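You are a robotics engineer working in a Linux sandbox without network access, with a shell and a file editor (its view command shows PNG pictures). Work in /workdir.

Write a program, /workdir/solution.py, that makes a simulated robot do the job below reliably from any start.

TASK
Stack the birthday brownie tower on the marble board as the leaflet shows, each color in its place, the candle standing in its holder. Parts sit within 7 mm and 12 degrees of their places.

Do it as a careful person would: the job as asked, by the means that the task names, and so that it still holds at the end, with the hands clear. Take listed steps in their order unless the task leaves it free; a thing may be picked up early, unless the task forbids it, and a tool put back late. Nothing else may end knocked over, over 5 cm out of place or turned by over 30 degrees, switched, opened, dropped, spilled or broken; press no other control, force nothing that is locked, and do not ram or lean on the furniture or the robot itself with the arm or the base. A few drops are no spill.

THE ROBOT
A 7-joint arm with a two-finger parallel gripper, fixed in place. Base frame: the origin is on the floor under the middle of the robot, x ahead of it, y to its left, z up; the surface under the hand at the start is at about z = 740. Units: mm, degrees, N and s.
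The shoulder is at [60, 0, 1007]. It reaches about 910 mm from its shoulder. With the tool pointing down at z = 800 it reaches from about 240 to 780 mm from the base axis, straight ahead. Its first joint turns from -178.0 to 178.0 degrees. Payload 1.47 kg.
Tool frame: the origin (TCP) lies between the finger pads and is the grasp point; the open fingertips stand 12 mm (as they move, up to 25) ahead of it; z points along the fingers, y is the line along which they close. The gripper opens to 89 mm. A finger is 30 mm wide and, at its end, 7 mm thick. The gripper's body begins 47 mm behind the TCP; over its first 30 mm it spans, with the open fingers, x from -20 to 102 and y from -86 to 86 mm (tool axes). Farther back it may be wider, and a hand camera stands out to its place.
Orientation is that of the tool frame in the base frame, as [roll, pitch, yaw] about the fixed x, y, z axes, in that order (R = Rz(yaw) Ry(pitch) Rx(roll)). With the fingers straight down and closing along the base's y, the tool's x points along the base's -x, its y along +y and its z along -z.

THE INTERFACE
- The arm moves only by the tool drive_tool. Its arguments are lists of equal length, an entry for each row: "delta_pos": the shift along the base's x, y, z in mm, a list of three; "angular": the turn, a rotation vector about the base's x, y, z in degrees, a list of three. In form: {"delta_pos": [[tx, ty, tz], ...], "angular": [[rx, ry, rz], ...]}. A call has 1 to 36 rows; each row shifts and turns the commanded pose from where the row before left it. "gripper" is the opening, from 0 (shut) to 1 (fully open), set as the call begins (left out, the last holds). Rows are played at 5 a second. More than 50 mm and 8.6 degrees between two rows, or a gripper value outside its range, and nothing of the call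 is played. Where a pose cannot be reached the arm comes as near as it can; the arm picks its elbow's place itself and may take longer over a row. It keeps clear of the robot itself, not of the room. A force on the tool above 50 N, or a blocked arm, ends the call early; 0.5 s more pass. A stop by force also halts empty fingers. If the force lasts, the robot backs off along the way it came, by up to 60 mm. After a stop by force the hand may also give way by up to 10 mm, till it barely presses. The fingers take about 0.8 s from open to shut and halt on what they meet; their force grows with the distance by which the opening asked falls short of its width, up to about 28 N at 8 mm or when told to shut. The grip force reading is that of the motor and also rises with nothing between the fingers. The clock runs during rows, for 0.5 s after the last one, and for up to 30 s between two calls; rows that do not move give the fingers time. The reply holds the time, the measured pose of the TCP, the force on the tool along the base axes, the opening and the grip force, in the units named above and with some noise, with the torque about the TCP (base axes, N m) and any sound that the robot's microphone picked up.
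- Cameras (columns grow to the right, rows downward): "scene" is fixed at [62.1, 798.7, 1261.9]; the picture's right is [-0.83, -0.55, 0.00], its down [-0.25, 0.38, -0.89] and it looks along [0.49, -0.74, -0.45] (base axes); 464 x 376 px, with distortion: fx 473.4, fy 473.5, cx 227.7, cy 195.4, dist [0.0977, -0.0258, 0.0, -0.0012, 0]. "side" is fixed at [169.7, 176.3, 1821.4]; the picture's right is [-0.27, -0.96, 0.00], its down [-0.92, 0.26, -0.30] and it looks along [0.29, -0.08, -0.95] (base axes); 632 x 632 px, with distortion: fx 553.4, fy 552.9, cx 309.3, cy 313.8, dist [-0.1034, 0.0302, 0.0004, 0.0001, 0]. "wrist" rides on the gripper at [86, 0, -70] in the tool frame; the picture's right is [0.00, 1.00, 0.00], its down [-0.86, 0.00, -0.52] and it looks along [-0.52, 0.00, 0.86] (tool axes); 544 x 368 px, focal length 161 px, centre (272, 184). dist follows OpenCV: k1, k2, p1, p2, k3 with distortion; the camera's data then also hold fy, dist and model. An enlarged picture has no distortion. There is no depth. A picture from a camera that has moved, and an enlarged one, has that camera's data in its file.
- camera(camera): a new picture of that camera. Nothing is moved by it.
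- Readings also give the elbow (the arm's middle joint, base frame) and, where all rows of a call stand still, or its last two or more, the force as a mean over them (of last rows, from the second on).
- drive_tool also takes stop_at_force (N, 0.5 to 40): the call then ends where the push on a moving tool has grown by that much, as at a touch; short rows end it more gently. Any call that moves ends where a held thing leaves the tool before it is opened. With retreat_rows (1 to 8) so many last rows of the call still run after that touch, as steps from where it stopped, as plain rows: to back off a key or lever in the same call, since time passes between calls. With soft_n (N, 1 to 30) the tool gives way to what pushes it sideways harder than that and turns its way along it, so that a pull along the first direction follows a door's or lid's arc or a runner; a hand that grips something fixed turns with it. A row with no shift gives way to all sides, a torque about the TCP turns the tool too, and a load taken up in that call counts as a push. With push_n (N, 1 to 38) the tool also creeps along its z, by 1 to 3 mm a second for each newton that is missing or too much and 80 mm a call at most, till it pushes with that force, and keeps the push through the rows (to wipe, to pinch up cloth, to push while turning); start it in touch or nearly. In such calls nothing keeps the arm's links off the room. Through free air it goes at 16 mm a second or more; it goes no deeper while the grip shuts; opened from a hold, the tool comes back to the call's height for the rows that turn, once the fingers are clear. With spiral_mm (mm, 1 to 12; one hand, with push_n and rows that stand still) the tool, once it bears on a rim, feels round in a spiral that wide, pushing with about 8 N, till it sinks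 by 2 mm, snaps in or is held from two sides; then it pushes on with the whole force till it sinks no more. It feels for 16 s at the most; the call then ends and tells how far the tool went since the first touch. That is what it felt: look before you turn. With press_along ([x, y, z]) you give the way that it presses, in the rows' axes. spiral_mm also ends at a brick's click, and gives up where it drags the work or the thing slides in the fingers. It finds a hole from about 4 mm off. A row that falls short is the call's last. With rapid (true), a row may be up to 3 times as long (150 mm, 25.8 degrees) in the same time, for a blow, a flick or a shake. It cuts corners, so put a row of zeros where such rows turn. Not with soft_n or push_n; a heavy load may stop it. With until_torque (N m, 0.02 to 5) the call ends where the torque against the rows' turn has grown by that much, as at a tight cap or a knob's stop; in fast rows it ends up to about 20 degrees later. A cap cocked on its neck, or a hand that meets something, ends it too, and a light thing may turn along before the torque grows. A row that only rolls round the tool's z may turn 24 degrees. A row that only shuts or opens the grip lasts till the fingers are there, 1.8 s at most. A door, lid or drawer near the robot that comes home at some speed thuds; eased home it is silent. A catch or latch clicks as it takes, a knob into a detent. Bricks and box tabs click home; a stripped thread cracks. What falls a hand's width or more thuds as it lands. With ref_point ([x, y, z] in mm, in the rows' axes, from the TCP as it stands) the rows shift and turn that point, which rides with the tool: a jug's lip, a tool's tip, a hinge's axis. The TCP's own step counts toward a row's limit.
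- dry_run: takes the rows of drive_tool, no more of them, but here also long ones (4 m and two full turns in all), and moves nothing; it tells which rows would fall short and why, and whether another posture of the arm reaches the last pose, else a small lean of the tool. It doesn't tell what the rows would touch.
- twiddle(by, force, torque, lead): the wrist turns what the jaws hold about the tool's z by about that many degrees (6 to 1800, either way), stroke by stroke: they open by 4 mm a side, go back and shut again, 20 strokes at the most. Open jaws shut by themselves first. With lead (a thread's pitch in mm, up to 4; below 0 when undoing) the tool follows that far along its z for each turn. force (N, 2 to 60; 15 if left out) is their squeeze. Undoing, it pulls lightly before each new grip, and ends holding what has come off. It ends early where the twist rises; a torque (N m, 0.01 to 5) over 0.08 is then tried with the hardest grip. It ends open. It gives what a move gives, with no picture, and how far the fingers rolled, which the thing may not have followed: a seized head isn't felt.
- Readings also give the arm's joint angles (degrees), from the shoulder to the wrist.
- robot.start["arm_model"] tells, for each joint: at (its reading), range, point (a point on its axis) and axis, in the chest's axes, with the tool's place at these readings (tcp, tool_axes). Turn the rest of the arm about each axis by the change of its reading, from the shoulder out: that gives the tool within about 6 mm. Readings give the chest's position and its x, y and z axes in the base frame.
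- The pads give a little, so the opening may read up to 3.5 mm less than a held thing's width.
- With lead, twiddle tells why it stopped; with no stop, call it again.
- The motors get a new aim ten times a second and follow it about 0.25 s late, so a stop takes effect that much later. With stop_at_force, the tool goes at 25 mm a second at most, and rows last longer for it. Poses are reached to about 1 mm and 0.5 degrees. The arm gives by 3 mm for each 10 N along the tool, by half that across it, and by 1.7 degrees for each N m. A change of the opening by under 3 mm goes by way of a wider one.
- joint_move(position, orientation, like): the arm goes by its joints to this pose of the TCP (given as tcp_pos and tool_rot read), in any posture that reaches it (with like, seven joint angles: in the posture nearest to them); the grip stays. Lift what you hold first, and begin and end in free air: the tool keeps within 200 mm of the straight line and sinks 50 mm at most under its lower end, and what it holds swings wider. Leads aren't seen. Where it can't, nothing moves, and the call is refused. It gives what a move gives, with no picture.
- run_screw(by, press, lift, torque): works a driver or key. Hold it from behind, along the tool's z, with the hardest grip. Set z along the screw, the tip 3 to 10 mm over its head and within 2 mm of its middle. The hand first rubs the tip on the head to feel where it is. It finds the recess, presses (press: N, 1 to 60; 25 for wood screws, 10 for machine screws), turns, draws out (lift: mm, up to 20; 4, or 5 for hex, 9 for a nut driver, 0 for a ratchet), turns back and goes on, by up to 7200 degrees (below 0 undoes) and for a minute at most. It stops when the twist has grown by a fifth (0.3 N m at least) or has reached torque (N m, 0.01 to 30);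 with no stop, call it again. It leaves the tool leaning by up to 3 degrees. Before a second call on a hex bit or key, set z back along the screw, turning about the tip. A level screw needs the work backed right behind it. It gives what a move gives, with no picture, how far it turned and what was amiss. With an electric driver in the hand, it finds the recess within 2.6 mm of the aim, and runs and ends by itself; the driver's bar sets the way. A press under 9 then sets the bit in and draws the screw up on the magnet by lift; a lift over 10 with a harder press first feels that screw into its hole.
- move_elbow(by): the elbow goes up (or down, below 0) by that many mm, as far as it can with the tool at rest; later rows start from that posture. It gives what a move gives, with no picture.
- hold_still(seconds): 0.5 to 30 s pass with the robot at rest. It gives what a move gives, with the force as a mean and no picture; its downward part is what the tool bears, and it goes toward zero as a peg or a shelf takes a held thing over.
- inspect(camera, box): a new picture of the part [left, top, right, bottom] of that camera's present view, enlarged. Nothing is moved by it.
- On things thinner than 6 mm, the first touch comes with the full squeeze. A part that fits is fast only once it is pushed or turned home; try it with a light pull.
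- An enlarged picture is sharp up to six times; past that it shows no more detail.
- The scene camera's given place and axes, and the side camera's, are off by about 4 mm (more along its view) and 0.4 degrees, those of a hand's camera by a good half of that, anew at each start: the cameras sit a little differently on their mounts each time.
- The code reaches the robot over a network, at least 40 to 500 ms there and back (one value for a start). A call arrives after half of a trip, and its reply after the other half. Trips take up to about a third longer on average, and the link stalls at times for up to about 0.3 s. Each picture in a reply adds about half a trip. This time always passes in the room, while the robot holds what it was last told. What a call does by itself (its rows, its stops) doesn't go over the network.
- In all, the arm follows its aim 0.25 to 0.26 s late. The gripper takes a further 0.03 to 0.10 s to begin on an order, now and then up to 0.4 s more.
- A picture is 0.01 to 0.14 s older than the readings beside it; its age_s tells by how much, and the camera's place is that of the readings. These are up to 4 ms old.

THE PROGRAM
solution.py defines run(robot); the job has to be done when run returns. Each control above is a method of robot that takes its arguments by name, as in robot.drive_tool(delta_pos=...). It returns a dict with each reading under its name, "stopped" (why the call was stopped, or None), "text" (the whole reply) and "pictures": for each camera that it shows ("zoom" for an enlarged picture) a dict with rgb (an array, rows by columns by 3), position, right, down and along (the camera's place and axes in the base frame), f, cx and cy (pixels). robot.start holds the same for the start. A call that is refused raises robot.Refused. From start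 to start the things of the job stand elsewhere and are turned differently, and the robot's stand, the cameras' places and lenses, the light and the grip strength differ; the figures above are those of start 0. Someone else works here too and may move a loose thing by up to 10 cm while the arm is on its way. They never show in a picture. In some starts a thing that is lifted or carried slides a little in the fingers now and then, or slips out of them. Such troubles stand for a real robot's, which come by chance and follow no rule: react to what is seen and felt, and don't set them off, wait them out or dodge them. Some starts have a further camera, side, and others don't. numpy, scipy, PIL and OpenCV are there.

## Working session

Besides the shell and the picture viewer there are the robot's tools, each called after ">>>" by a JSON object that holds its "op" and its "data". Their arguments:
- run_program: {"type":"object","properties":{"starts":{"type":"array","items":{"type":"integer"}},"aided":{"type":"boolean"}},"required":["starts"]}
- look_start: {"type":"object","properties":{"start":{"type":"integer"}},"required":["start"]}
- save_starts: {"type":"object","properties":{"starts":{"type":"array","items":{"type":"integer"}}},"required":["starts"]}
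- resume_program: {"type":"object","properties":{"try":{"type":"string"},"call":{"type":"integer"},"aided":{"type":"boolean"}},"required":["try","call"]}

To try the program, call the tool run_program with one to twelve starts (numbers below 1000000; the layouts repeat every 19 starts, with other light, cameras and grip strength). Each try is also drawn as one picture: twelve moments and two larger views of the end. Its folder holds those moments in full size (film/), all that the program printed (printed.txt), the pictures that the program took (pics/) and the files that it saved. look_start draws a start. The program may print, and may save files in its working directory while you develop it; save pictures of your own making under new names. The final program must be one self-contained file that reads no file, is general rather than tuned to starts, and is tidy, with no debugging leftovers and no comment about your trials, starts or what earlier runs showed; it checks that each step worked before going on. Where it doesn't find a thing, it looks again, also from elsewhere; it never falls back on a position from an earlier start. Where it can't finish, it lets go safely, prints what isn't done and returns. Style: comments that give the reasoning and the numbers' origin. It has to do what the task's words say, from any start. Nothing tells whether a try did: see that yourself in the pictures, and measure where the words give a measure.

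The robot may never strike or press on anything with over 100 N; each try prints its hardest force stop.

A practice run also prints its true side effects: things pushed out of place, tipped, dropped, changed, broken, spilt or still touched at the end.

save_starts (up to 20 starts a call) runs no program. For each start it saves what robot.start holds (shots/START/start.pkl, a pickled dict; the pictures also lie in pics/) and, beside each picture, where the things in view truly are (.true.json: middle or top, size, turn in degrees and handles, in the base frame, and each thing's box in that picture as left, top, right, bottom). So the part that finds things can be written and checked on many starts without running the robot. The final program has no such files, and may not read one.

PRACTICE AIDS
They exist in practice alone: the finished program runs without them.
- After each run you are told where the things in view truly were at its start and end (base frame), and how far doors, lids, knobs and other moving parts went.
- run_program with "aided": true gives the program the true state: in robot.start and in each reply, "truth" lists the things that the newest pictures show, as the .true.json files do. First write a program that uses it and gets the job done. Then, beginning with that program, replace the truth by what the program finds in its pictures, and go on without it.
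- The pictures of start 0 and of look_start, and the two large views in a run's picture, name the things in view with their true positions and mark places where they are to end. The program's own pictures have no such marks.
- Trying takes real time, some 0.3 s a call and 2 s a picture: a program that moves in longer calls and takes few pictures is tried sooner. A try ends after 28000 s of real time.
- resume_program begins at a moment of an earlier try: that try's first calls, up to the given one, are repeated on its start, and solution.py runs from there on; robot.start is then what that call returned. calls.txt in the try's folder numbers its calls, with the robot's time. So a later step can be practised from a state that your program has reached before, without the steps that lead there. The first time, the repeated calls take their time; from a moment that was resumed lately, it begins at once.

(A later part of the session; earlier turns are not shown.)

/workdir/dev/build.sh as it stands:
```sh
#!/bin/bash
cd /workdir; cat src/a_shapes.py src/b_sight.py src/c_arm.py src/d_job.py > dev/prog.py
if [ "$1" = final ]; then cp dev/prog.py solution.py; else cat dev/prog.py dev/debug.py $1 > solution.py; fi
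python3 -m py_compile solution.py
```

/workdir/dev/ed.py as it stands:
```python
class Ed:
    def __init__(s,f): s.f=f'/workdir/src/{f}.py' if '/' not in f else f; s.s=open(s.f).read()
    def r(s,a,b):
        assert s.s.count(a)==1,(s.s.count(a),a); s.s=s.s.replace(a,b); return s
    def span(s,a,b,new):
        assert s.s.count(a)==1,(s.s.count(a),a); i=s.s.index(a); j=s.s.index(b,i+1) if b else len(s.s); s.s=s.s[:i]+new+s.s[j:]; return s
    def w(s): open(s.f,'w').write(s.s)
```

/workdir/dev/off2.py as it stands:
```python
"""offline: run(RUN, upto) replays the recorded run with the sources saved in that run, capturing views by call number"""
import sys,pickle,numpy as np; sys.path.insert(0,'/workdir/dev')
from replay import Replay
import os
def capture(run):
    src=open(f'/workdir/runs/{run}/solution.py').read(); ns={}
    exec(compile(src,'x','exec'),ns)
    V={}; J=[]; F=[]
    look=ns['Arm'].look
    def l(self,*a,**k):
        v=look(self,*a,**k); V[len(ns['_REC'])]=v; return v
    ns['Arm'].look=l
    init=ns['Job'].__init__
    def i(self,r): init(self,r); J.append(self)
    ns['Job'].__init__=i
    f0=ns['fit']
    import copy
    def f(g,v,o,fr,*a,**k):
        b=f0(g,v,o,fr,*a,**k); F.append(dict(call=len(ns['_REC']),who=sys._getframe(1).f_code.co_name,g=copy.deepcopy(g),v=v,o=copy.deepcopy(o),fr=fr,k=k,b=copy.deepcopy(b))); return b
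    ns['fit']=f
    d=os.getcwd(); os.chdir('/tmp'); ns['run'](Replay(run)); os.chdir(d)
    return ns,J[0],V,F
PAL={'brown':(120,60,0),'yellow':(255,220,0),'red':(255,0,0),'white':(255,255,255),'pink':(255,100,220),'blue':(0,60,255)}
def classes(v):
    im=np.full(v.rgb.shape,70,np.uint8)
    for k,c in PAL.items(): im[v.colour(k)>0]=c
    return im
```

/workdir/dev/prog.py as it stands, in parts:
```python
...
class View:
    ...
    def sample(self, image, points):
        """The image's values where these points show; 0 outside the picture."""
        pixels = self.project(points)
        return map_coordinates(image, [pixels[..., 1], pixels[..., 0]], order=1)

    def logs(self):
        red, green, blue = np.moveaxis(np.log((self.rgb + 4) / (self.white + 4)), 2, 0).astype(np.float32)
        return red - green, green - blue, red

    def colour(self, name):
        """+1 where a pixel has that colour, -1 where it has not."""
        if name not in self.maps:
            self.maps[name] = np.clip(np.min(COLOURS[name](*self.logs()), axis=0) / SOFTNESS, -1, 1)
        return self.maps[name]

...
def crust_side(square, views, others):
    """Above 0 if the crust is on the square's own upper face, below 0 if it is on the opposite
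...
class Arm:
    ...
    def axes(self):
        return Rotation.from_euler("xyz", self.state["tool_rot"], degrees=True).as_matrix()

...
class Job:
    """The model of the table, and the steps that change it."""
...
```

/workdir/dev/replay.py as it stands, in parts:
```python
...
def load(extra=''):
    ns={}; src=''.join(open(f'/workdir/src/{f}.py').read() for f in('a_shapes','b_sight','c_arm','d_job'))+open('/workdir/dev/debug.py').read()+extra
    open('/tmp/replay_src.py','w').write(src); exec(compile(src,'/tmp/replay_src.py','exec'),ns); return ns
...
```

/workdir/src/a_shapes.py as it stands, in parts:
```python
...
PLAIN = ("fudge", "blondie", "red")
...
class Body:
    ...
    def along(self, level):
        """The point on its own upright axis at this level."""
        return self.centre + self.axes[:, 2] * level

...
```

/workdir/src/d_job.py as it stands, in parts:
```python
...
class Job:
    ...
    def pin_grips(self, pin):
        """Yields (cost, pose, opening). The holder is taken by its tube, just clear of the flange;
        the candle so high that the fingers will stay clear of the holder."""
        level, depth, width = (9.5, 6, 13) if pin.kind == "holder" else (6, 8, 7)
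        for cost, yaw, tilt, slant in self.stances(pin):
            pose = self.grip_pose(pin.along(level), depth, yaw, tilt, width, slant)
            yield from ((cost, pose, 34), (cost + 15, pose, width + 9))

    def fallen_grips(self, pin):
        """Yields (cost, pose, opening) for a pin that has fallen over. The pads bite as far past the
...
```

View /tmp/m.png

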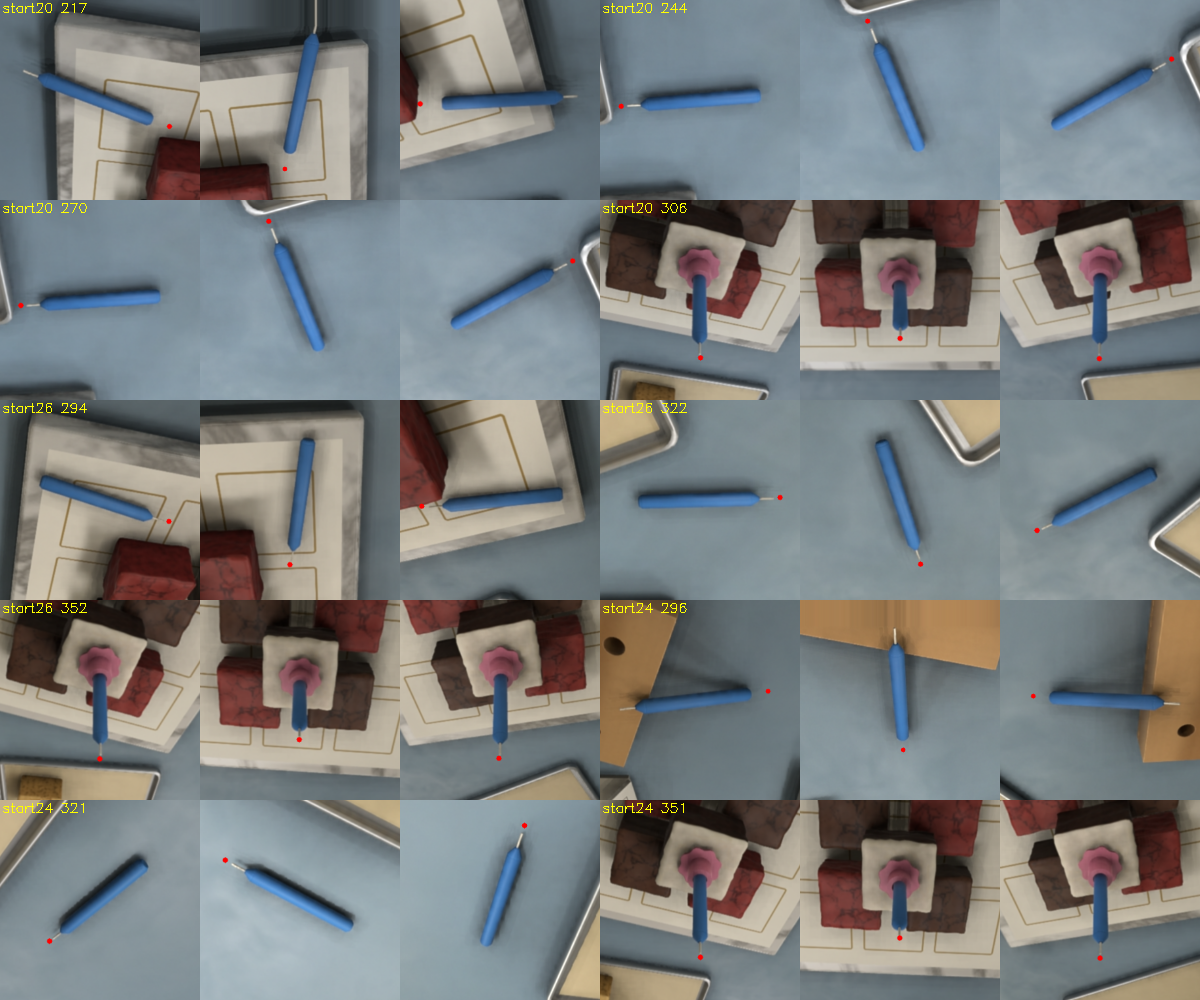

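```bash
cd /workdir; cat > /tmp/c2.py <<'E'
import sys,io,contextlib; sys.path.insert(0,'dev')
import off2, numpy as np, cv2, pickle
Z=np.array([0,0,1.])
for run in ('029_start20','029_start26','029_start24','023_start115'):
    with contextlib.redirect_stdout(io.StringIO()): ns,job,V,F=off2.capture(run)
    calls=sorted({f['call'] for f in F if f['who']=='examine' and f['b'].kind=='candle'})
    for c in calls:
        fs=[f for f in F if f['call']==c and f['who']=='examine']
        for f in fs:
            b=f['b']
            if b.lean<20 or b.match<0.7: continue
            out=[]
            for v in f['v']:
                side=np.cross(b.axes[:,2],b.centre-v.position); side/=np.linalg.norm(side)
                lv=np.arange(20,37,0.25); ac=np.arange(-5,5.01,0.25); r=[]
                for s in (1,-1):
                    P=b.centre+s*lv[:,None,None]*b.axes[:,2]+ac[:,None]*side
                    w=(v.sample(v.colour('blue'),P)>0).sum(1)*0.25
                    full=np.median(w[:12])
                    taper=((w>0.25*full)&(w<0.8*full)).sum()*0.25
                    L=v.sample(v.logs()[2],P)[(lv>31.5)&(lv<35.5)].mean(0)
                    ridge=np.abs(L[6:-6]-(L[:-12]+L[12:])/2)[8:-8].max()
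                    r.append((taper,ridge))
                out.append(f'{r[0][0]:.1f}/{r[1][0]:.1f} {r[0][1]:.2f}/{r[1][1]:.2f}')
            print(run[-7:],c,'up',round(ns['bearing'](b.axes[:,2])),f'm {b.match:.2f}',' | '.join(out))
E
python3 /tmp/c2.py
```

```text
start20 217 up -17 m 0.81 4.0/0.0 0.19/0.31 | 0.0/0.0 0.22/0.52 | 4.8/0.0 0.14/0.01
start20 217 up 163 m 0.87 1.0/2.2 0.02/0.64 | 1.2/1.8 0.03/0.96 | 0.5/2.2 0.02/0.71
start20 244 up 179 m 0.96 1.0/2.5 0.01/0.62 | 2.0/2.8 0.02/0.70 | 1.5/2.5 0.02/0.57
start20 244 up -1 m 0.94 2.8/1.0 0.65/0.03 | 2.8/1.8 0.68/0.03 | 2.5/1.5 0.58/0.02
start20 270 up 180 m 0.87 0.8/3.8 0.01/0.06 | 1.5/2.5 0.01/0.65 | 1.5/2.8 0.00/0.03
start20 270 up -1 m 0.93 2.5/1.0 0.48/0.01 | 2.5/1.5 0.65/0.02 | 2.8/1.5 0.54/0.01
start26 294 up 165 m 0.83 2.5/0.0 0.05/0.01 | 2.5/0.8 0.03/0.01 | 2.2/0.0 0.11/0.04
start26 294 up 165 m 0.84 2.8/0.5 0.13/0.08 | 2.8/0.8 0.04/0.10 | 2.5/0.2 0.23/0.05
start26 322 up 177 m 0.87 2.5/5.8 0.41/0.05 | 2.5/0.8 0.39/0.01 | 2.8/2.8 0.31/0.02
start26 322 up 176 m 0.94 2.8/1.0 0.40/0.03 | 2.8/0.8 0.43/0.06 | 2.8/0.8 0.38/0.03
start24 296 up -11 m 0.89 0.0/1.8 0.10/0.01 | 0.0/0.0 0.14/0.07 | 0.0/2.0 0.07/0.02
start24 296 up 169 m 0.92 1.2/2.8 0.03/0.19 | 2.0/2.8 0.01/0.55 | 1.5/2.8 0.01/0.39
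start24 321 up -92 m 0.88 1.2/9.5 0.02/0.30 | 1.2/3.5 0.01/0.21 | 1.5/1.8 0.01/0.01
start24 321 up 87 m 0.94 2.5/1.2 0.32/0.03 | 2.8/1.0 0.38/0.02 | 2.5/2.0 0.76/0.07
```

```bash
cd /workdir; cat > /tmp/p5.py <<'E'
import sys; sys.path.insert(0,'dev')
from ed import Ed
Ed('b_sight').r('def level_grid(','''def wick_side(candle, views):
    """Above 0 if the wick is at the candle's own upper end. That end tapers over about 2.5 mm against
    1 mm at the foot, and beyond it the wick stands out from what lies 1.5 mm to either side."""
    step = 0.25
    levels, offsets = np.arange(20, 35.5, step), np.arange(-3.5, 3.6, step)
    vote = 0.0
    for view, side in itertools.product(views, (1, -1)):
        across = np.cross(candle.axes[:, 2], candle.centre - view.position)
        end = candle.along(side * levels[:, None])[:, None] + offsets[:, None] * across / np.linalg.norm(across)
        width = (view.sample(view.colour("blue"), end) > 0).mean(axis=1)
        light = view.sample(view.logs()[2], end[levels > 31.5]).mean(axis=0)
        ridge = abs(light[6:-6] - (light[:-12] + light[12:]) / 2)[2:-2].max()
        vote += side * (step * np.sum((width > 0.25) & (width < 0.75)) + 3 * ridge)
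    return vote


def level_grid(''').w()
d=Ed('d_job')
d.span('''        # A plain square has the same outline upside down''','''        if found.lean < 6:''','''        # A plain square has the same outline upside down, and the candle nearly so. Crust and wick
        # decide; where the crust can't be made out, it is where it was expected.
        expected = 2 * found.axes[:, 2] @ body.axes[:, 2]
        if (body.kind in PLAIN and crust_side(found, views, self.things) + expected < 0
                or body.kind == "candle" and found.lean > 30 and wick_side(found, views) < 0):
            found.axes = found.axes * [1, -1, -1]
''')
d.w()
E
python3 /tmp/p5.py; cat > /tmp/c3.py <<'E'
import sys,io,contextlib; sys.path.insert(0,'dev')
import off2, replay
N=replay.load()
for run in sys.argv[1:]:
    with contextlib.redirect_stdout(io.StringIO()): ns,job,V,F=off2.capture(run)
    for f in F:
        b=f['b']
        if f['who']=='examine' and b.kind=='candle' and b.lean>20 and b.match>0.7:
            print(run[-7:],f['call'],'up',round(ns['bearing'](b.axes[:,2])),f'm {b.match:.2f}',round(N['wick_side'](b,f['v']),1),end='; ')
    print()
E
python3 /tmp/c3.py 029_start20 029_start26 029_start24
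```

```text
start20 217 up -17 m 0.81 -0.6; start20 217 up 163 m 0.87 -9.8; start20 244 up 179 m 0.96 -8.8; start20 244 up -1 m 0.94 8.8; start20 270 up 180 m 0.87 -19.1; start20 270 up -1 m 0.93 8.6; 
start26 294 up 165 m 0.83 6.7; start26 294 up 165 m 0.84 6.8; start26 322 up 177 m 0.87 8.6; start26 322 up 176 m 0.94 8.7; 
start24 296 up -11 m 0.89 6.6; start24 296 up 169 m 0.92 -7.0; start24 321 up -92 m 0.88 -12.4; start24 321 up 87 m 0.94 7.2; 
```

```bash
cd /workdir; cat > /tmp/cfg.py <<'E'
_DROPS={1:[('holder',1,0.65,0,0),('candle',1,0.75,0,15)],3:[('holder',1,0.8,0,0),('candle',1,0.35,0,15)],12:[('holder',1,0.05,0,10),('candle',1,0.95,0,-25)],0:[('holder',1,0.45,0,0),('candle',1,0.55,0,15)]}
Job.PATIENCE = 8
_CAP = 900
E
dev/build.sh "dev/drop.py /tmp/cfg.py"; awk 'length>120{print FILENAME":"FNR": "length}' src/*.py; python3 dev/replay.py 026_start166 | tail -2
```

```text
The tower stands, with holder and candle.
calls 379 t 538 cpu 15
```

>>> {"op": "run_program", "data": {"starts": [115,136,145,152], "aided": true}}

```text
start 115: the program ran to its end; ended at 993 s after 711 calls; force stops 0; side effects: none; picture: runs/030_start115/film.png
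truly, at the start (base frame, mm): marble board middle [587.0, -4.0, 749.0], turned -90.0 degrees; fudge brownie middle [502.0, 280.0, 758.0], turned -90.0 degrees; blondie middle [614.0, -374.0, 758.0], turned -96.0 degrees; blondie middle [498.0, 426.0, 758.0], turned -87.0 degrees; blondie middle [547.0, -292.0, 758.0], turned -99.0 degrees; blondie middle [579.0, 208.0, 758.0], turned -92.0 degrees; fudge brownie middle [631.0, -228.0, 758.0], turned -94.0 degrees; fudge brownie middle [576.0, 354.0, 758.0], turned -87.0 degrees; fudge brownie middle [538.0, -365.0, 758.0], turned -96.0 degrees; fudge brownie middle [500.0, 353.0, 758.0], turned -85.0 degrees; red velvet square middle [530.0, -437.0, 758.0], turned -96.0 degrees; fudge brownie middle [578.0, 281.0, 758.0], turned -84.0 degrees; fudge brownie middle [622.0, -301.0, 758.0], turned -100.0 degrees; red velvet square middle [555.0, -220.0, 758.0], turned -96.0 degrees; iced square middle [504.0, 207.0, 758.0], turned -89.0 degrees; candle holder middle [802.0, -157.0, 762.0], turned -64.0 degrees
truly, at the end (base frame, mm): marble board middle [587.0, -4.0, 749.0], turned -90.0 degrees; fudge brownie middle [532.0, 55.0, 772.0], turned -90.0 degrees; blondie middle [588.0, 56.0, 772.0], turned -180.0 degrees; blondie middle [587.0, -63.0, 772.0], turned 0.0 degrees; blondie middle [528.0, -4.0, 772.0], turned -90.0 degrees; blondie middle [643.0, -5.0, 772.0], turned -90.0 degrees; fudge brownie middle [588.0, -5.0, 772.0], turned -90.0 degrees; fudge brownie middle [532.0, -65.0, 772.0], turned -90.0 degrees; fudge brownie middle [616.0, 24.0, 800.0], turned -90.0 degrees; fudge brownie middle [560.0, -33.0, 800.0], turned -90.0 degrees; red velvet square middle [560.0, 27.0, 800.0], turned -90.0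 degrees; fudge brownie middle [643.0, 56.0, 772.0], turned -90.0 degrees; fudge brownie middle [645.0, -64.0, 772.0], turned -90.0 degrees; red velvet square middle [617.0, -33.0, 800.0], turned 180.0 degrees; iced square middle [588.0, -5.0, 828.0], turned -90.0 degrees; candle holder middle [589.0, -5.0, 842.0], turned 7.0 degrees
Looking again (Mishap): the iced is no longer where it was
Looking again (Mishap): test drop
Looking again (Mishap): test drop
The tower stands, with holder and candle.
off: 1.4 1.4 2.0 3.2 2.0 3.2 3.2 2.8 4.5 0.7 1.6 1.6 2.9 1.4 2.2
calls 710 t 993 cpu 32

start 136: the program ran to its end; ended at 1015 s after 661 calls; force stops 0; side effects: none; picture: runs/030_start136/film.png
truly, at the start (base frame, mm): marble board middle [618.0, 16.0, 749.0], turned -88.0 degrees; fudge brownie middle [537.0, 274.0, 758.0], turned -73.0 degrees; blondie middle [578.0, -333.0, 758.0], turned -68.0 degrees; blondie middle [491.0, 412.0, 758.0], turned -70.0 degrees; blondie middle [480.0, -294.0, 758.0], turned -70.0 degrees; blondie middle [632.0, 228.0, 758.0], turned -75.0 degrees; fudge brownie middle [522.0, -198.0, 758.0], turned -65.0 degrees; fudge brownie middle [586.0, 367.0, 758.0], turned -70.0 degrees; fudge brownie middle [507.0, -362.0, 758.0], turned -68.0 degrees; fudge brownie middle [514.0, 343.0, 758.0], turned -68.0 degrees; red velvet square middle [535.0, -430.0, 758.0], turned -67.0 degrees; fudge brownie middle [609.0, 298.0, 758.0], turned -67.0 degrees; fudge brownie middle [550.0, -266.0, 758.0], turned -71.0 degrees; red velvet square middle [452.0, -227.0, 758.0], turned -67.0 degrees; iced square middle [560.0, 204.0, 758.0], turned -72.0 degrees; candle holder middle [834.0, -130.0, 762.0], turned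 -95.0 degrees
truly, at the end (base frame, mm): marble board middle [618.0, 16.0, 749.0], turned -88.0 degrees; fudge brownie middle [672.0, 77.0, 772.0], turned -88.0 degrees; blondie middle [620.0, -42.0, 772.0], turned 1.0 degrees; blondie middle [559.0, 15.0, 772.0], turned -88.0 degrees; blondie middle [616.0, 71.0, 772.0], turned 2.0 degrees; blondie middle [674.0, 18.0, 772.0], turned -88.0 degrees; fudge brownie middle [561.0, -46.0, 772.0], turned -89.0 degrees; fudge brownie middle [678.0, -42.0, 772.0], turned -88.0 degrees; fudge brownie middle [590.0, -14.0, 800.0], turned -89.0 degrees; fudge brownie middle [558.0, 74.0, 772.0], turned -88.0 degrees; red velvet square middle [586.0, 42.0, 800.0], turned -88.0 degrees; fudge brownie middle [619.0, 16.0, 772.0], turned -88.0 degrees; fudge brownie middle [645.0, 46.0, 800.0], turned -88.0 degrees; red velvet square middle [646.0, -11.0, 800.0], turned 1.0 degrees; iced square middle [617.0, 15.0, 828.0], turned -88.0 degrees; candle holder middle [617.0, 16.0, 842.0], turned -49.0 degrees
Looking again (Mishap): test drop
Looking again (Mishap): the fingers met something on their way down to the holder
Looking again (Mishap): the fingers met something on their way down to the holder
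Looking again (Mishap): the fingers met something on their way down to the holder
Looking again (Mishap): test drop
The tower stands, with holder and candle.
off: 1.0 1.0 2.3 2.0 1.0 2.3 3.2 3.2 3.7 0.7 1.6 0.7 2.9 1.4 1.0
calls 660 t 1015 cpu 34

start 145: the program ran to its end; ended at 1022 s after 571 calls; force stops 0; side effects: none; picture: runs/030_start145/film.png
truly, at the start (base frame, mm): marble board middle [629.0, 18.0, 749.0], turned -88.0 degrees; fudge brownie middle [612.0, 271.0, 758.0], turned -73.0 degrees; blondie middle [530.0, -357.0, 758.0], turned -110.0 degrees; blondie middle [566.0, 410.0, 758.0], turned -70.0 degrees; blondie middle [483.0, -262.0, 758.0], turned -112.0 degrees; blondie middle [707.0, 226.0, 758.0], turned -75.0 degrees; fudge brownie middle [579.0, -220.0, 758.0], turned -107.0 degrees; fudge brownie middle [661.0, 364.0, 758.0], turned -70.0 degrees; fudge brownie middle [458.0, -331.0, 758.0], turned -110.0 degrees; fudge brownie middle [589.0, 340.0, 758.0], turned -68.0 degrees; red velvet square middle [433.0, -400.0, 758.0], turned -109.0 degrees; fudge brownie middle [684.0, 295.0, 758.0], turned -67.0 degrees; fudge brownie middle [555.0, -288.0, 758.0], turned -113.0 degrees; red velvet square middle [508.0, -194.0, 758.0], turned -109.0 degrees; iced square middle [635.0, 202.0, 758.0], turned -72.0 degrees; candle holder middle [767.0, -167.0, 762.0], turned -73.0 degrees
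truly, at the end (base frame, mm): marble board middle [629.0, 18.0, 749.0], turned -88.0 degrees; fudge brownie middle [688.0, -41.0, 772.0], turned -89.0 degrees; blondie middle [628.0, 77.0, 772.0], turned -179.0 degrees; blondie middle [631.0, -41.0, 772.0], turned 1.0 degrees; blondie middle [570.0, 17.0, 772.0], turned -89.0 degrees; blondie middle [685.0, 19.0, 772.0], turned -89.0 degrees; fudge brownie middle [629.0, 17.0, 772.0], turned -89.0 degrees; fudge brownie middle [657.0, 47.0, 800.0], turned -89.0 degrees; fudge brownie middle [601.0, -10.0, 800.0], turned -89.0 degrees; fudge brownie middle [574.0, -43.0, 772.0], turned -89.0 degrees; red velvet square middle [600.0, 49.0, 800.0], turned -89.0 degrees; fudge brownie middle [684.0, 80.0, 772.0], turned -89.0 degrees; fudge brownie middle [570.0, 77.0, 772.0], turned -89.0 degrees; red velvet square middle [658.0, -10.0, 800.0], turned -179.0 degrees; iced square middle [629.0, 18.0, 828.0], turned -91.0 degrees; candle holder middle [629.0, 18.0, 842.0], turned 61.0 degrees
Looking again (Mishap): the fudge is no longer in the hand
Looking again (Mishap): stopped in row 7: the held thing left the tool; the commanded pose is now the measured one
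Looking again (Mishap): test drop
Looking again (Mishap): test drop
The tower stands, with holder and candle.
off: 1.0 1.4 2.3 2.3 2.0 3.0 4.0 4.0 2.0 0.7 0.7 1.6 3.5 0.0 0.0
calls 570 t 1022 cpu 35

start 152: the program ran to its end; ended at 625 s after 446 calls; force stops 0; side effects: none; picture: runs/030_start152/film.png
truly, at the start (base frame, mm): marble board middle [584.0, 3.0, 749.0], turned -91.0 degrees; fudge brownie middle [457.0, 292.0, 758.0], turned -101.0 degrees; blondie middle [648.0, -344.0, 758.0], turned -76.0 degrees; blondie middle [482.0, 436.0, 758.0], turned -98.0 degrees; blondie middle [557.0, -291.0, 758.0], turned -79.0 degrees; blondie middle [520.0, 208.0, 758.0], turned -103.0 degrees; fudge brownie middle [613.0, -202.0, 758.0], turned -73.0 degrees; fudge brownie middle [545.0, 351.0, 758.0], turned -98.0 degrees; fudge brownie middle [574.0, -362.0, 758.0], turned -76.0 degrees; fudge brownie middle [470.0, 364.0, 758.0], turned -96.0 degrees; red velvet square middle [591.0, -433.0, 758.0], turned -76.0 degrees; fudge brownie middle [532.0, 280.0, 758.0], turned -95.0 degrees; fudge brownie middle [630.0, -273.0, 758.0], turned -79.0 degrees; red velvet square middle [539.0, -220.0, 758.0], turned -76.0 degrees; iced square middle [445.0, 220.0, 758.0], turned -100.0 degrees; candle holder middle [788.0, -157.0, 762.0], turned -93.0 degrees
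truly, at the end (base frame, mm): marble board middle [584.0, 3.0, 749.0], turned -91.0 degrees; fudge brownie middle [642.0, -57.0, 772.0], turned 179.0 degrees; blondie middle [584.0, 58.0, 772.0], turned -1.0 degrees; blondie middle [583.0, -55.0, 772.0], turned -91.0 degrees; blondie middle [526.0, 5.0, 772.0], turned -90.0 degrees; blondie middle [640.0, 3.0, 772.0], turned -91.0 degrees; fudge brownie middle [583.0, 2.0, 772.0], turned -90.0 degrees; fudge brownie middle [527.0, -55.0, 772.0], turned -91.0 degrees; fudge brownie middle [556.0, -26.0, 800.0], turned -91.0 degrees; fudge brownie middle [613.0, 31.0, 800.0], turned -91.0 degrees; red velvet square middle [557.0, 35.0, 800.0], turned -90.0 degrees; fudge brownie middle [643.0, 60.0, 772.0], turned -91.0 degrees; fudge brownie middle [528.0, 62.0, 772.0], turned -91.0 degrees; red velvet square middle [613.0, -25.0, 800.0], turned -1.0 degrees; iced square middle [585.0, 4.0, 828.0], turned -91.0 degrees; candle holder middle [701.0, -77.0, 749.0], turned -107.0 degrees
Looking again (Mishap): test drop
Looking again (Mishap): no room or reach to take the holder
Looking again (Mishap): no room or reach to take the holder
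Looking again (Mishap): no room or reach to take the holder
Looking again (Mishap): no room or reach to take the holder
Looking again (Mishap): no room or reach to take the holder
Looking again (Mishap): no room or reach to take the holder
Looking again (Mishap): no room or reach to take the holder
Looking again (Mishap): no room or reach to take the holder
Not done: holder; candle
off: 1.4 1.4 1.4 2.2 1.0 1.4 2.8 1.0 2.2 0.0 1.4 1.4 3.2 1.4 169.5/tilt56
calls 445 t 625 cpu 25
```

```bash
cd /workdir; cat > /tmp/p6.py <<'E'
import sys; sys.path.insert(0,'dev')
from ed import Ed
d=Ed('d_job')
d.r('''            grips = self.fallen_grips(body) if body.lean > 75 else self.pin_grips(body)
''','''            grips = [*self.pin_grips(body)] * (body.lean < 75) + [*self.fallen_grips(body)] * (body.lean > 30)
''').w()
E
python3 /tmp/p6.py; sed -i 's/\[\*self.pin_grips(body)\] \* (body.lean < 75) + \[\*self.fallen_grips(body)\] \* (body.lean > 30)/itertools.chain(self.pin_grips(body) if body.lean < 75 else (),\n                                    self.fallen_grips(body) if body.lean > 30 else ())/' src/d_job.py
python3 dev/fg.py 030_start152 2>&1 | grep -v "^Looking\|^Not done\|^calls"
for r in 115 136; do echo == $r; sed -n '/## DROP/,$p' runs/030_start$r/trace.txt | grep '## DROP\|  -> .*load\|park\|fit examine [hc]\|!! fetch' | awk '/fit examine/{l=$0;next} {if(l)print l; l=""; print}' | awk '/->/{if(p)next; p=1; print; next}{p=0; print}' | awk '/park/{k=1;next} k&&/->/{k=0;next}{print}' | cut -c1-135; done; grep -c dry runs/030_start115/trace.txt
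```

```text
030_start152 holder [701. -77. 749.] up 11 pose [707. -78. 770. 171.   0.] open 34 room 0.6 load [ 5.9 -0.3 20.7] U -52 plantable False 0.5s
== 115
[299 t=416] ## DROP holder [661.5, -57.5, 852.2]
[324 t=453]    fit examine holder [730.9, -64.0, 750.8] yaw -155.4 lean 109.3 m 0.91 s 1.04 d [-1.6, -4.8, 10.3] err [-0.1, -0.0, -0.2]
[332 t=463]   -> [734.5, -59.5, 794.2] [733.39, -58.78, 793.63, 68.24, -15.0] w 21.1 load [-0.91, 0.0, 20.72] 95.6
[352 t=494]    fit examine holder [436.6, -235.7, 748.8] yaw 14.4 lean 54.6 m 0.92 s 1.06 d [-3.4, 2.2, 8.4] err [0.6, 0.3, -0.2] 2.4 t
[360 t=506]   -> [459.0, -243.0, 794.9] [460.42, -242.98, 794.77, -16.65, -30.0] w 13.1 load [-8.84, 0.0, 31.33] 24.5
[399 t=557]    fit examine candle [825.8, -204.1, 774.3] yaw 13.1 lean 0.0 m 0.90 s 0.96 d [-0.0, 0.1, 0.1] 
[407 t=567]   -> [821.8, -203.9, 825.8] [822.28, -204.52, 825.45, -15.0, 25.0] w 6.7 load [-7.71, 0.0, 26.54] 25.0
[410 t=572] ## DROP candle [643.7, -55.7, 865.6]
[433 t=606]    fit examine candle [647.0, -67.2, 789.0] yaw 85.0 lean 90.3 m 0.91 s 2.00 d [-1.1, 0.0, -11.5] 
[443 t=620]   -> [633.8, -68.5, 835.5] [635.24, -67.0, 835.01, -40.06, 0.0] w 6.7 load [9.12, 0.0, 22.94] -90.35
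[460 t=643]    fit examine candle [448.5, -240.3, 743.3] yaw 89.8 lean 90.1 m 0.95 s 2.21 d [-1.0, -0.1, -11.2] 
[468 t=654]   -> [434.6, -241.4, 789.5] [436.41, -240.35, 789.46, 0.45, 0.0] w 6.6 load [12.93, 0.0, 22.71] -90.13
[485 t=676]    fit examine candle [440.3, -240.4, 743.3] yaw -84.1 lean 90.4 m 0.95 s 2.07 d [-0.3, -0.2, -11.2] 
[493 t=690]   -> [424.1, -242.4, 794.2] [427.92, -240.61, 793.45, -179.34, -30.0] w 6.7 load [0.02, 0.0, 31.81] 60.49
[516 t=728]    fit examine candle [587.0, -5.1, 874.5] yaw -0.6 lean 0.0 m 0.90 s 0.95 d [0.1, 0.1, 0.1] 
[528 t=744]   -> [583.3, -5.2, 925.3] [583.19, -5.35, 925.66, 0.0, 25.0] w 6.9 load [-8.54, 0.0, 24.59] 24.9
[544 t=766]    fit examine candle [446.2, -239.8, 743.3] yaw -88.4 lean 89.9 m 0.95 s 2.21 d [1.0, -0.1, -11.2] 
[552 t=777]   -> [583.6, -5.3, 900.1] [582.97, -5.5, 898.78, 0.0, 25.0] w 12.2 load [-11.22, 0.0, 31.56] 24.9
[568 t=798]    fit examine holder [410.7, 299.0, 748.7] yaw 7.9 lean 56.1 m 0.92 s 1.09 d [-2.8, 0.2, 8.3] err [-0.3, -0.0, -0.3] 38.9 
[575 t=809]   -> [587.8, -6.4, 861.1] [587.65, -5.7, 859.96, -0.15, 0.0] w 42.2 load [-0.26, 0.0, 32.64] 0.2
[644 t=900]    fit examine holder [589.1, -5.6, 842.0] yaw -3.8 lean 0.0 m 0.92 s 0.99 d [0.1, 0.1, 0.0] err [0.1, 0.4, 0.0] -9.8 tilt 
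[655 t=915]   -> [459.5, -240.7, 790.4] [458.1, -239.79, 790.2, 1.0, 0.0] w 6.8 load [-12.69, 0.0, 22.94] 89.91
[672 t=938]    fit examine candle [439.5, -240.5, 743.3] yaw 89.4 lean 89.8 m 0.95 s 2.00 d [0.0, -0.2, -11.2] 
[680 t=948]   -> [453.5, -239.5, 793.8] [452.98, -240.39, 793.51, 0.43, -30.0] w 7.0 load [0.55, 0.0, 30.54] 59.79
== 136
[272 t=399] ## DROP holder [658.8, -14.0, 876.0]
[295 t=437]    fit examine holder [648.3, -54.2, 789.0] yaw -138.1 lean 177.2 m 0.95 s 1.17 d [0.1, 0.6, 30.7] err [0.3, -0.2, 0.0] -38
[303 t=452] !! fetch the fingers met something on their way down to the holder
[326 t=490]    fit examine holder [648.2, -54.2, 788.9] yaw -96.3 lean 177.0 m 0.95 s 1.18 d [0.2, 0.7, 30.5] err [0.2, -0.2, -0.1] 3.7
[334 t=506] !! fetch the fingers met something on their way down to the holder
[357 t=544]    fit examine holder [648.3, -54.4, 788.7] yaw -52.9 lean 176.2 m 0.95 s 1.17 d [0.4, 0.2, 30.4] err [0.3, -0.4, -0.3] -42
[365 t=559] !! fetch the fingers met something on their way down to the holder
[388 t=598]    fit examine holder [648.7, -54.3, 789.0] yaw -95.2 lean 177.5 m 0.95 s 1.17 d [0.1, 0.2, 30.6] err [0.7, -0.3, -0.0] 4.8
[399 t=618]   -> [648.4, -56.1, 836.9] [648.37, -54.3, 835.5, 97.12, 0.0] w 21.2 load [1.45, 0.0, 22.54] 177.71
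[418 t=648]    fit examine holder [434.6, 239.0, 751.3] yaw 159.8 lean 112.3 m 0.90 s 0.98 d [-5.2, 0.3, 11.0] err [0.6, 0.0, 0.3] 19.8
[426 t=661]   -> [440.4, 239.2, 794.1] [440.58, 239.61, 794.08, 7.5, -15.0] w 21.6 load [-1.31, 0.0, 19.98] 97.51
[444 t=689]    fit examine holder [434.0, 230.7, 748.9] yaw -44.9 lean 54.4 m 0.91 s 1.09 d [-0.2, 0.1, 8.5] err [0.0, -0.3, -0.1] -9.9
[452 t=704]   -> [452.4, 212.9, 795.1] [452.22, 213.79, 794.89, -43.08, -30.0] w 12.4 load [-11.25, 0.0, 31.79] 24.4
[487 t=753]    fit examine candle [829.0, -184.0, 774.1] yaw 11.8 lean 0.0 m 0.92 s 0.97 d [-0.0, 0.0, 0.4] 
[495 t=765]   -> [827.7, -183.1, 824.4] [825.5, -183.38, 825.24, -15.0, 25.0] w 6.8 load [-10.37, 0.0, 24.75] 25.0
[498 t=770] ## DROP candle [755.7, -116.2, 806.7]
[523 t=810]    fit examine candle [736.4, -110.3, 743.6] yaw -103.7 lean 90.3 m 0.94 s 2.52 d [2.4, -0.6, -10.7] 
[531 t=823]   -> [733.2, -111.1, 790.0] [734.38, -109.99, 789.7, -14.37, 0.0] w 6.8 load [3.55, 0.0, 22.64] -90.46
[548 t=848]    fit examine candle [439.6, 241.4, 743.5] yaw 89.3 lean 90.4 m 0.94 s 2.10 d [-0.1, -0.0, -10.9] 
[556 t=861]   -> [425.4, 240.6, 790.6] [427.89, 241.15, 789.83, 1.64, 0.0] w 6.7 load [14.23, 0.0, 23.36] -89.97
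[573 t=883]    fit examine candle [439.9, 238.5, 743.3] yaw -87.2 lean 90.2 m 0.94 s 2.08 d [0.3, 0.5, -11.1] 
[581 t=896]   -> [425.7, 238.0, 790.6] [427.83, 237.99, 789.4, 1.7, 0.0] w 6.4 load [14.5, 0.0, 24.19] -90.33
[598 t=918]    fit examine candle [441.0, 239.7, 743.5] yaw 91.3 lean 90.1 m 0.94 s 2.10 d [-0.4, 0.1, -10.9] 
[606 t=931]   -> [427.3, 238.7, 790.6] [428.84, 239.2, 789.68, 1.81, 0.0] w 6.3 load [13.26, 0.0, 24.1] -90.07
[622 t=952]    fit examine candle [438.2, 242.5, 743.1] yaw 89.4 lean 90.4 m 0.94 s 2.10 d [-0.4, 0.1, -11.3] 
[631 t=965]   -> [424.7, 241.5, 794.5] [426.11, 241.94, 794.7, 181.87, -30.0] w 7.0 load [1.3, 0.0, 30.08] 60.43
4
```

```bash
cd /workdir; grep -n 'iced' runs/030_start115/trace.txt | grep 'fit ' | grep -v 'survey\|search' | cut -c1-160 | tail -32 | cut -d: -f2- | sed 's/lean 0.0 //; s/ tilt 0//; s/    fit//'
```

```text
[138 t=198] refit iced [501.9, 202.6, 758.5] yaw 5.6 m 0.25 s 0.84 d [-1.5, -2.9, 0.0] err [-80.1, -10.4, 0.5] 4.6
[233 t=325] refit iced [480.2, 209.6, 736.6] yaw 6.7 m 0.17 s 0.58 d [-23.1, 4.1, -21.8] err [-101.8, -3.4, -21.4] 5.7
[258 t=365] examine iced [582.3, 212.9, 757.7] yaw 1.2 lean 2.1 m 0.92 s 0.96 d [0.6, -0.1, -0.8] err [0.3, -0.1, -0.3] 0.2
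[258 t=365] examine iced [582.5, 213.1, 757.2] yaw 1.0 m 0.91 s 0.96 d [0.2, 0.2, -0.4] err [0.5, 0.1, -0.8] 0.0
[261 t=370] refit iced [582.5, 213.1, 757.3] yaw 1.3 m 0.94 s 0.96 d [-0.0, -0.0, 0.0] err [0.5, 0.1, -0.7] 0.3
[268 t=378] measure_load iced [588.8, -7.3, 868.1] yaw -179.7 lean 2.3 m 0.95 s 0.65 d [0.1, 0.0, 0.4] err [-0.2, -0.3, 0.1] 0.3
[275 t=389] refit iced [588.0, -5.2, 828.5] yaw 0.9 m 0.91 s 0.75 d [0.8, -0.4, 0.0] err [1.0, -0.2, 0.5] 0.9
[277 t=392] refit iced [586.7, -5.2, 828.5] yaw 1.3 m 0.93 s 0.79 d [-1.3, 0.0, 0.0] err [-0.3, -0.2, 0.5] 1.3
[315 t=442] refit iced [586.7, -5.0, 828.5] yaw 1.0 m 0.93 s 0.78 d [-0.1, 0.2, 0.0] err [-0.3, 0.0, 0.5] 1.0
[363 t=509] refit iced [586.9, -4.9, 828.5] yaw 1.2 m 0.91 s 0.76 d [0.1, 0.3, 0.0] err [-0.1, 0.1, 0.5] 1.2
[364 t=509] measure_pin iced [593.8, 1.0, 822.4] yaw 1.2 m 0.90 s 0.77 d [7.0, 5.8, -6.1] err [6.8, 6.0, -5.6] 1.2
[364 t=509] measure_pin iced [587.2, -4.8, 828.6] yaw 1.2 m 0.94 s 0.85 d [0.3, 0.1, 0.2] err [0.2, 0.2, 0.6] 1.2
[366 t=511] measure_pin iced [593.9, 0.9, 822.6] yaw 1.2 m 0.90 s 0.77 d [7.0, 5.8, -5.8] err [6.9, 5.9, -5.4] 1.2
[366 t=511] measure_pin iced [586.8, -5.0, 828.6] yaw 1.2 m 0.94 s 0.84 d [-0.1, -0.1, 0.2] err [-0.2, 0.0, 0.6] 1.2
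[388 t=546] refit iced [587.3, -5.2, 828.5] yaw 0.7 m 0.87 s 0.51 d [0.4, -0.3, 0.0] err [0.3, -0.2, 0.5] 0.7
[435 t=610] refit iced [587.3, -5.6, 828.5] yaw 1.1 m 0.88 s 0.50 d [0.4, -0.7, 0.0] err [0.3, -0.6, 0.5] 1.1
[518 t=732] refit iced [586.5, -5.1, 828.5] yaw -0.1 m 0.85 s 0.52 d [-0.8, 0.5, 0.0] err [-0.5, -1.1, 0.5] 0.9
[520 t=734] refit iced [586.3, -4.7, 828.5] yaw 0.5 m 0.87 s 0.54 d [-0.2, 0.4, 0.0] err [-0.7, -0.7, 0.5] 1.5
[571 t=804] refit iced [587.7, -5.7, 828.5] yaw -0.2 m 0.92 s 0.80 d [1.2, -0.6, 0.0] err [0.7, -0.7, 0.5] 0.8
[578 t=813] measure_load iced [439.7, -360.0, 788.0] yaw 179.9 lean 2.3 m 0.91 s 0.76 d [-1.5, -0.0, -0.8] err [-0.3, -0.0, 0.0] -0.1
[583 t=820] refit iced [439.4, -360.9, 754.1] yaw 1.1 m 0.91 s 0.84 d [-1.2, -0.3, 0.0] err [-0.6, 0.1, 0.1] 1.1
[603 t=844] refit iced [439.9, -360.9, 754.5] yaw 1.4 m 0.92 s 0.87 d [0.6, 0.0, 0.5] err [-0.1, 0.1, 0.5] 1.4
[610 t=853] measure_load iced [589.5, -4.0, 868.5] yaw -179.8 lean 2.0 m 0.95 s 0.64 d [0.3, 0.0, -0.8] err [0.5, 0.0, -0.5] 0.2
[615 t=860] refit iced [588.9, -6.2, 828.5] yaw 0.4 m 0.92 s 0.77 d [1.2, -0.6, 0.0] err [0.9, -1.2, 0.5] 0.4
[617 t=863] refit iced [587.6, -5.9, 828.5] yaw 1.0 m 0.93 s 0.78 d [-1.3, 0.3, 0.0] err [-0.4, -0.9, 0.5] 1.0
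[628 t=878] refit iced [587.9, -5.1, 828.5] yaw 1.1 m 0.92 s 0.77 d [0.2, 0.8, 0.0] err [-0.1, -0.1, 0.5] 1.1
[629 t=878] measure_pin iced [594.3, 0.1, 822.6] yaw 1.1 m 0.90 s 0.78 d [6.4, 5.5, -5.8] err [6.3, 5.1, -5.4] 1.1
[629 t=878] measure_pin iced [588.2, -5.2, 828.4] yaw 1.1 m 0.94 s 0.85 d [0.3, 0.2, -0.1] err [0.2, -0.2, 0.4] 1.1
[631 t=879] measure_pin iced [594.6, 0.3, 822.6] yaw 1.1 m 0.89 s 0.78 d [6.8, 5.7, -5.9] err [6.6, 5.3, -5.4] 1.1
[631 t=879] measure_pin iced [587.8, -5.4, 828.4] yaw 1.1 m 0.93 s 0.85 d [-0.1, -0.0, -0.0] err [-0.2, -0.4, 0.4] 1.1
[646 t=904] refit iced [587.9, -5.4, 828.5] yaw 0.9 m 0.86 s 0.52 d [0.0, -0.0, 0.0] err [-0.1, -0.4, 0.5] 0.9
[706 t=987] refit iced [588.2, -5.4, 828.5] yaw 1.0 m 0.87 s 0.51 d [0.4, -0.0, 0.0] err [0.2, -0.4, 0.5] 1.0
```

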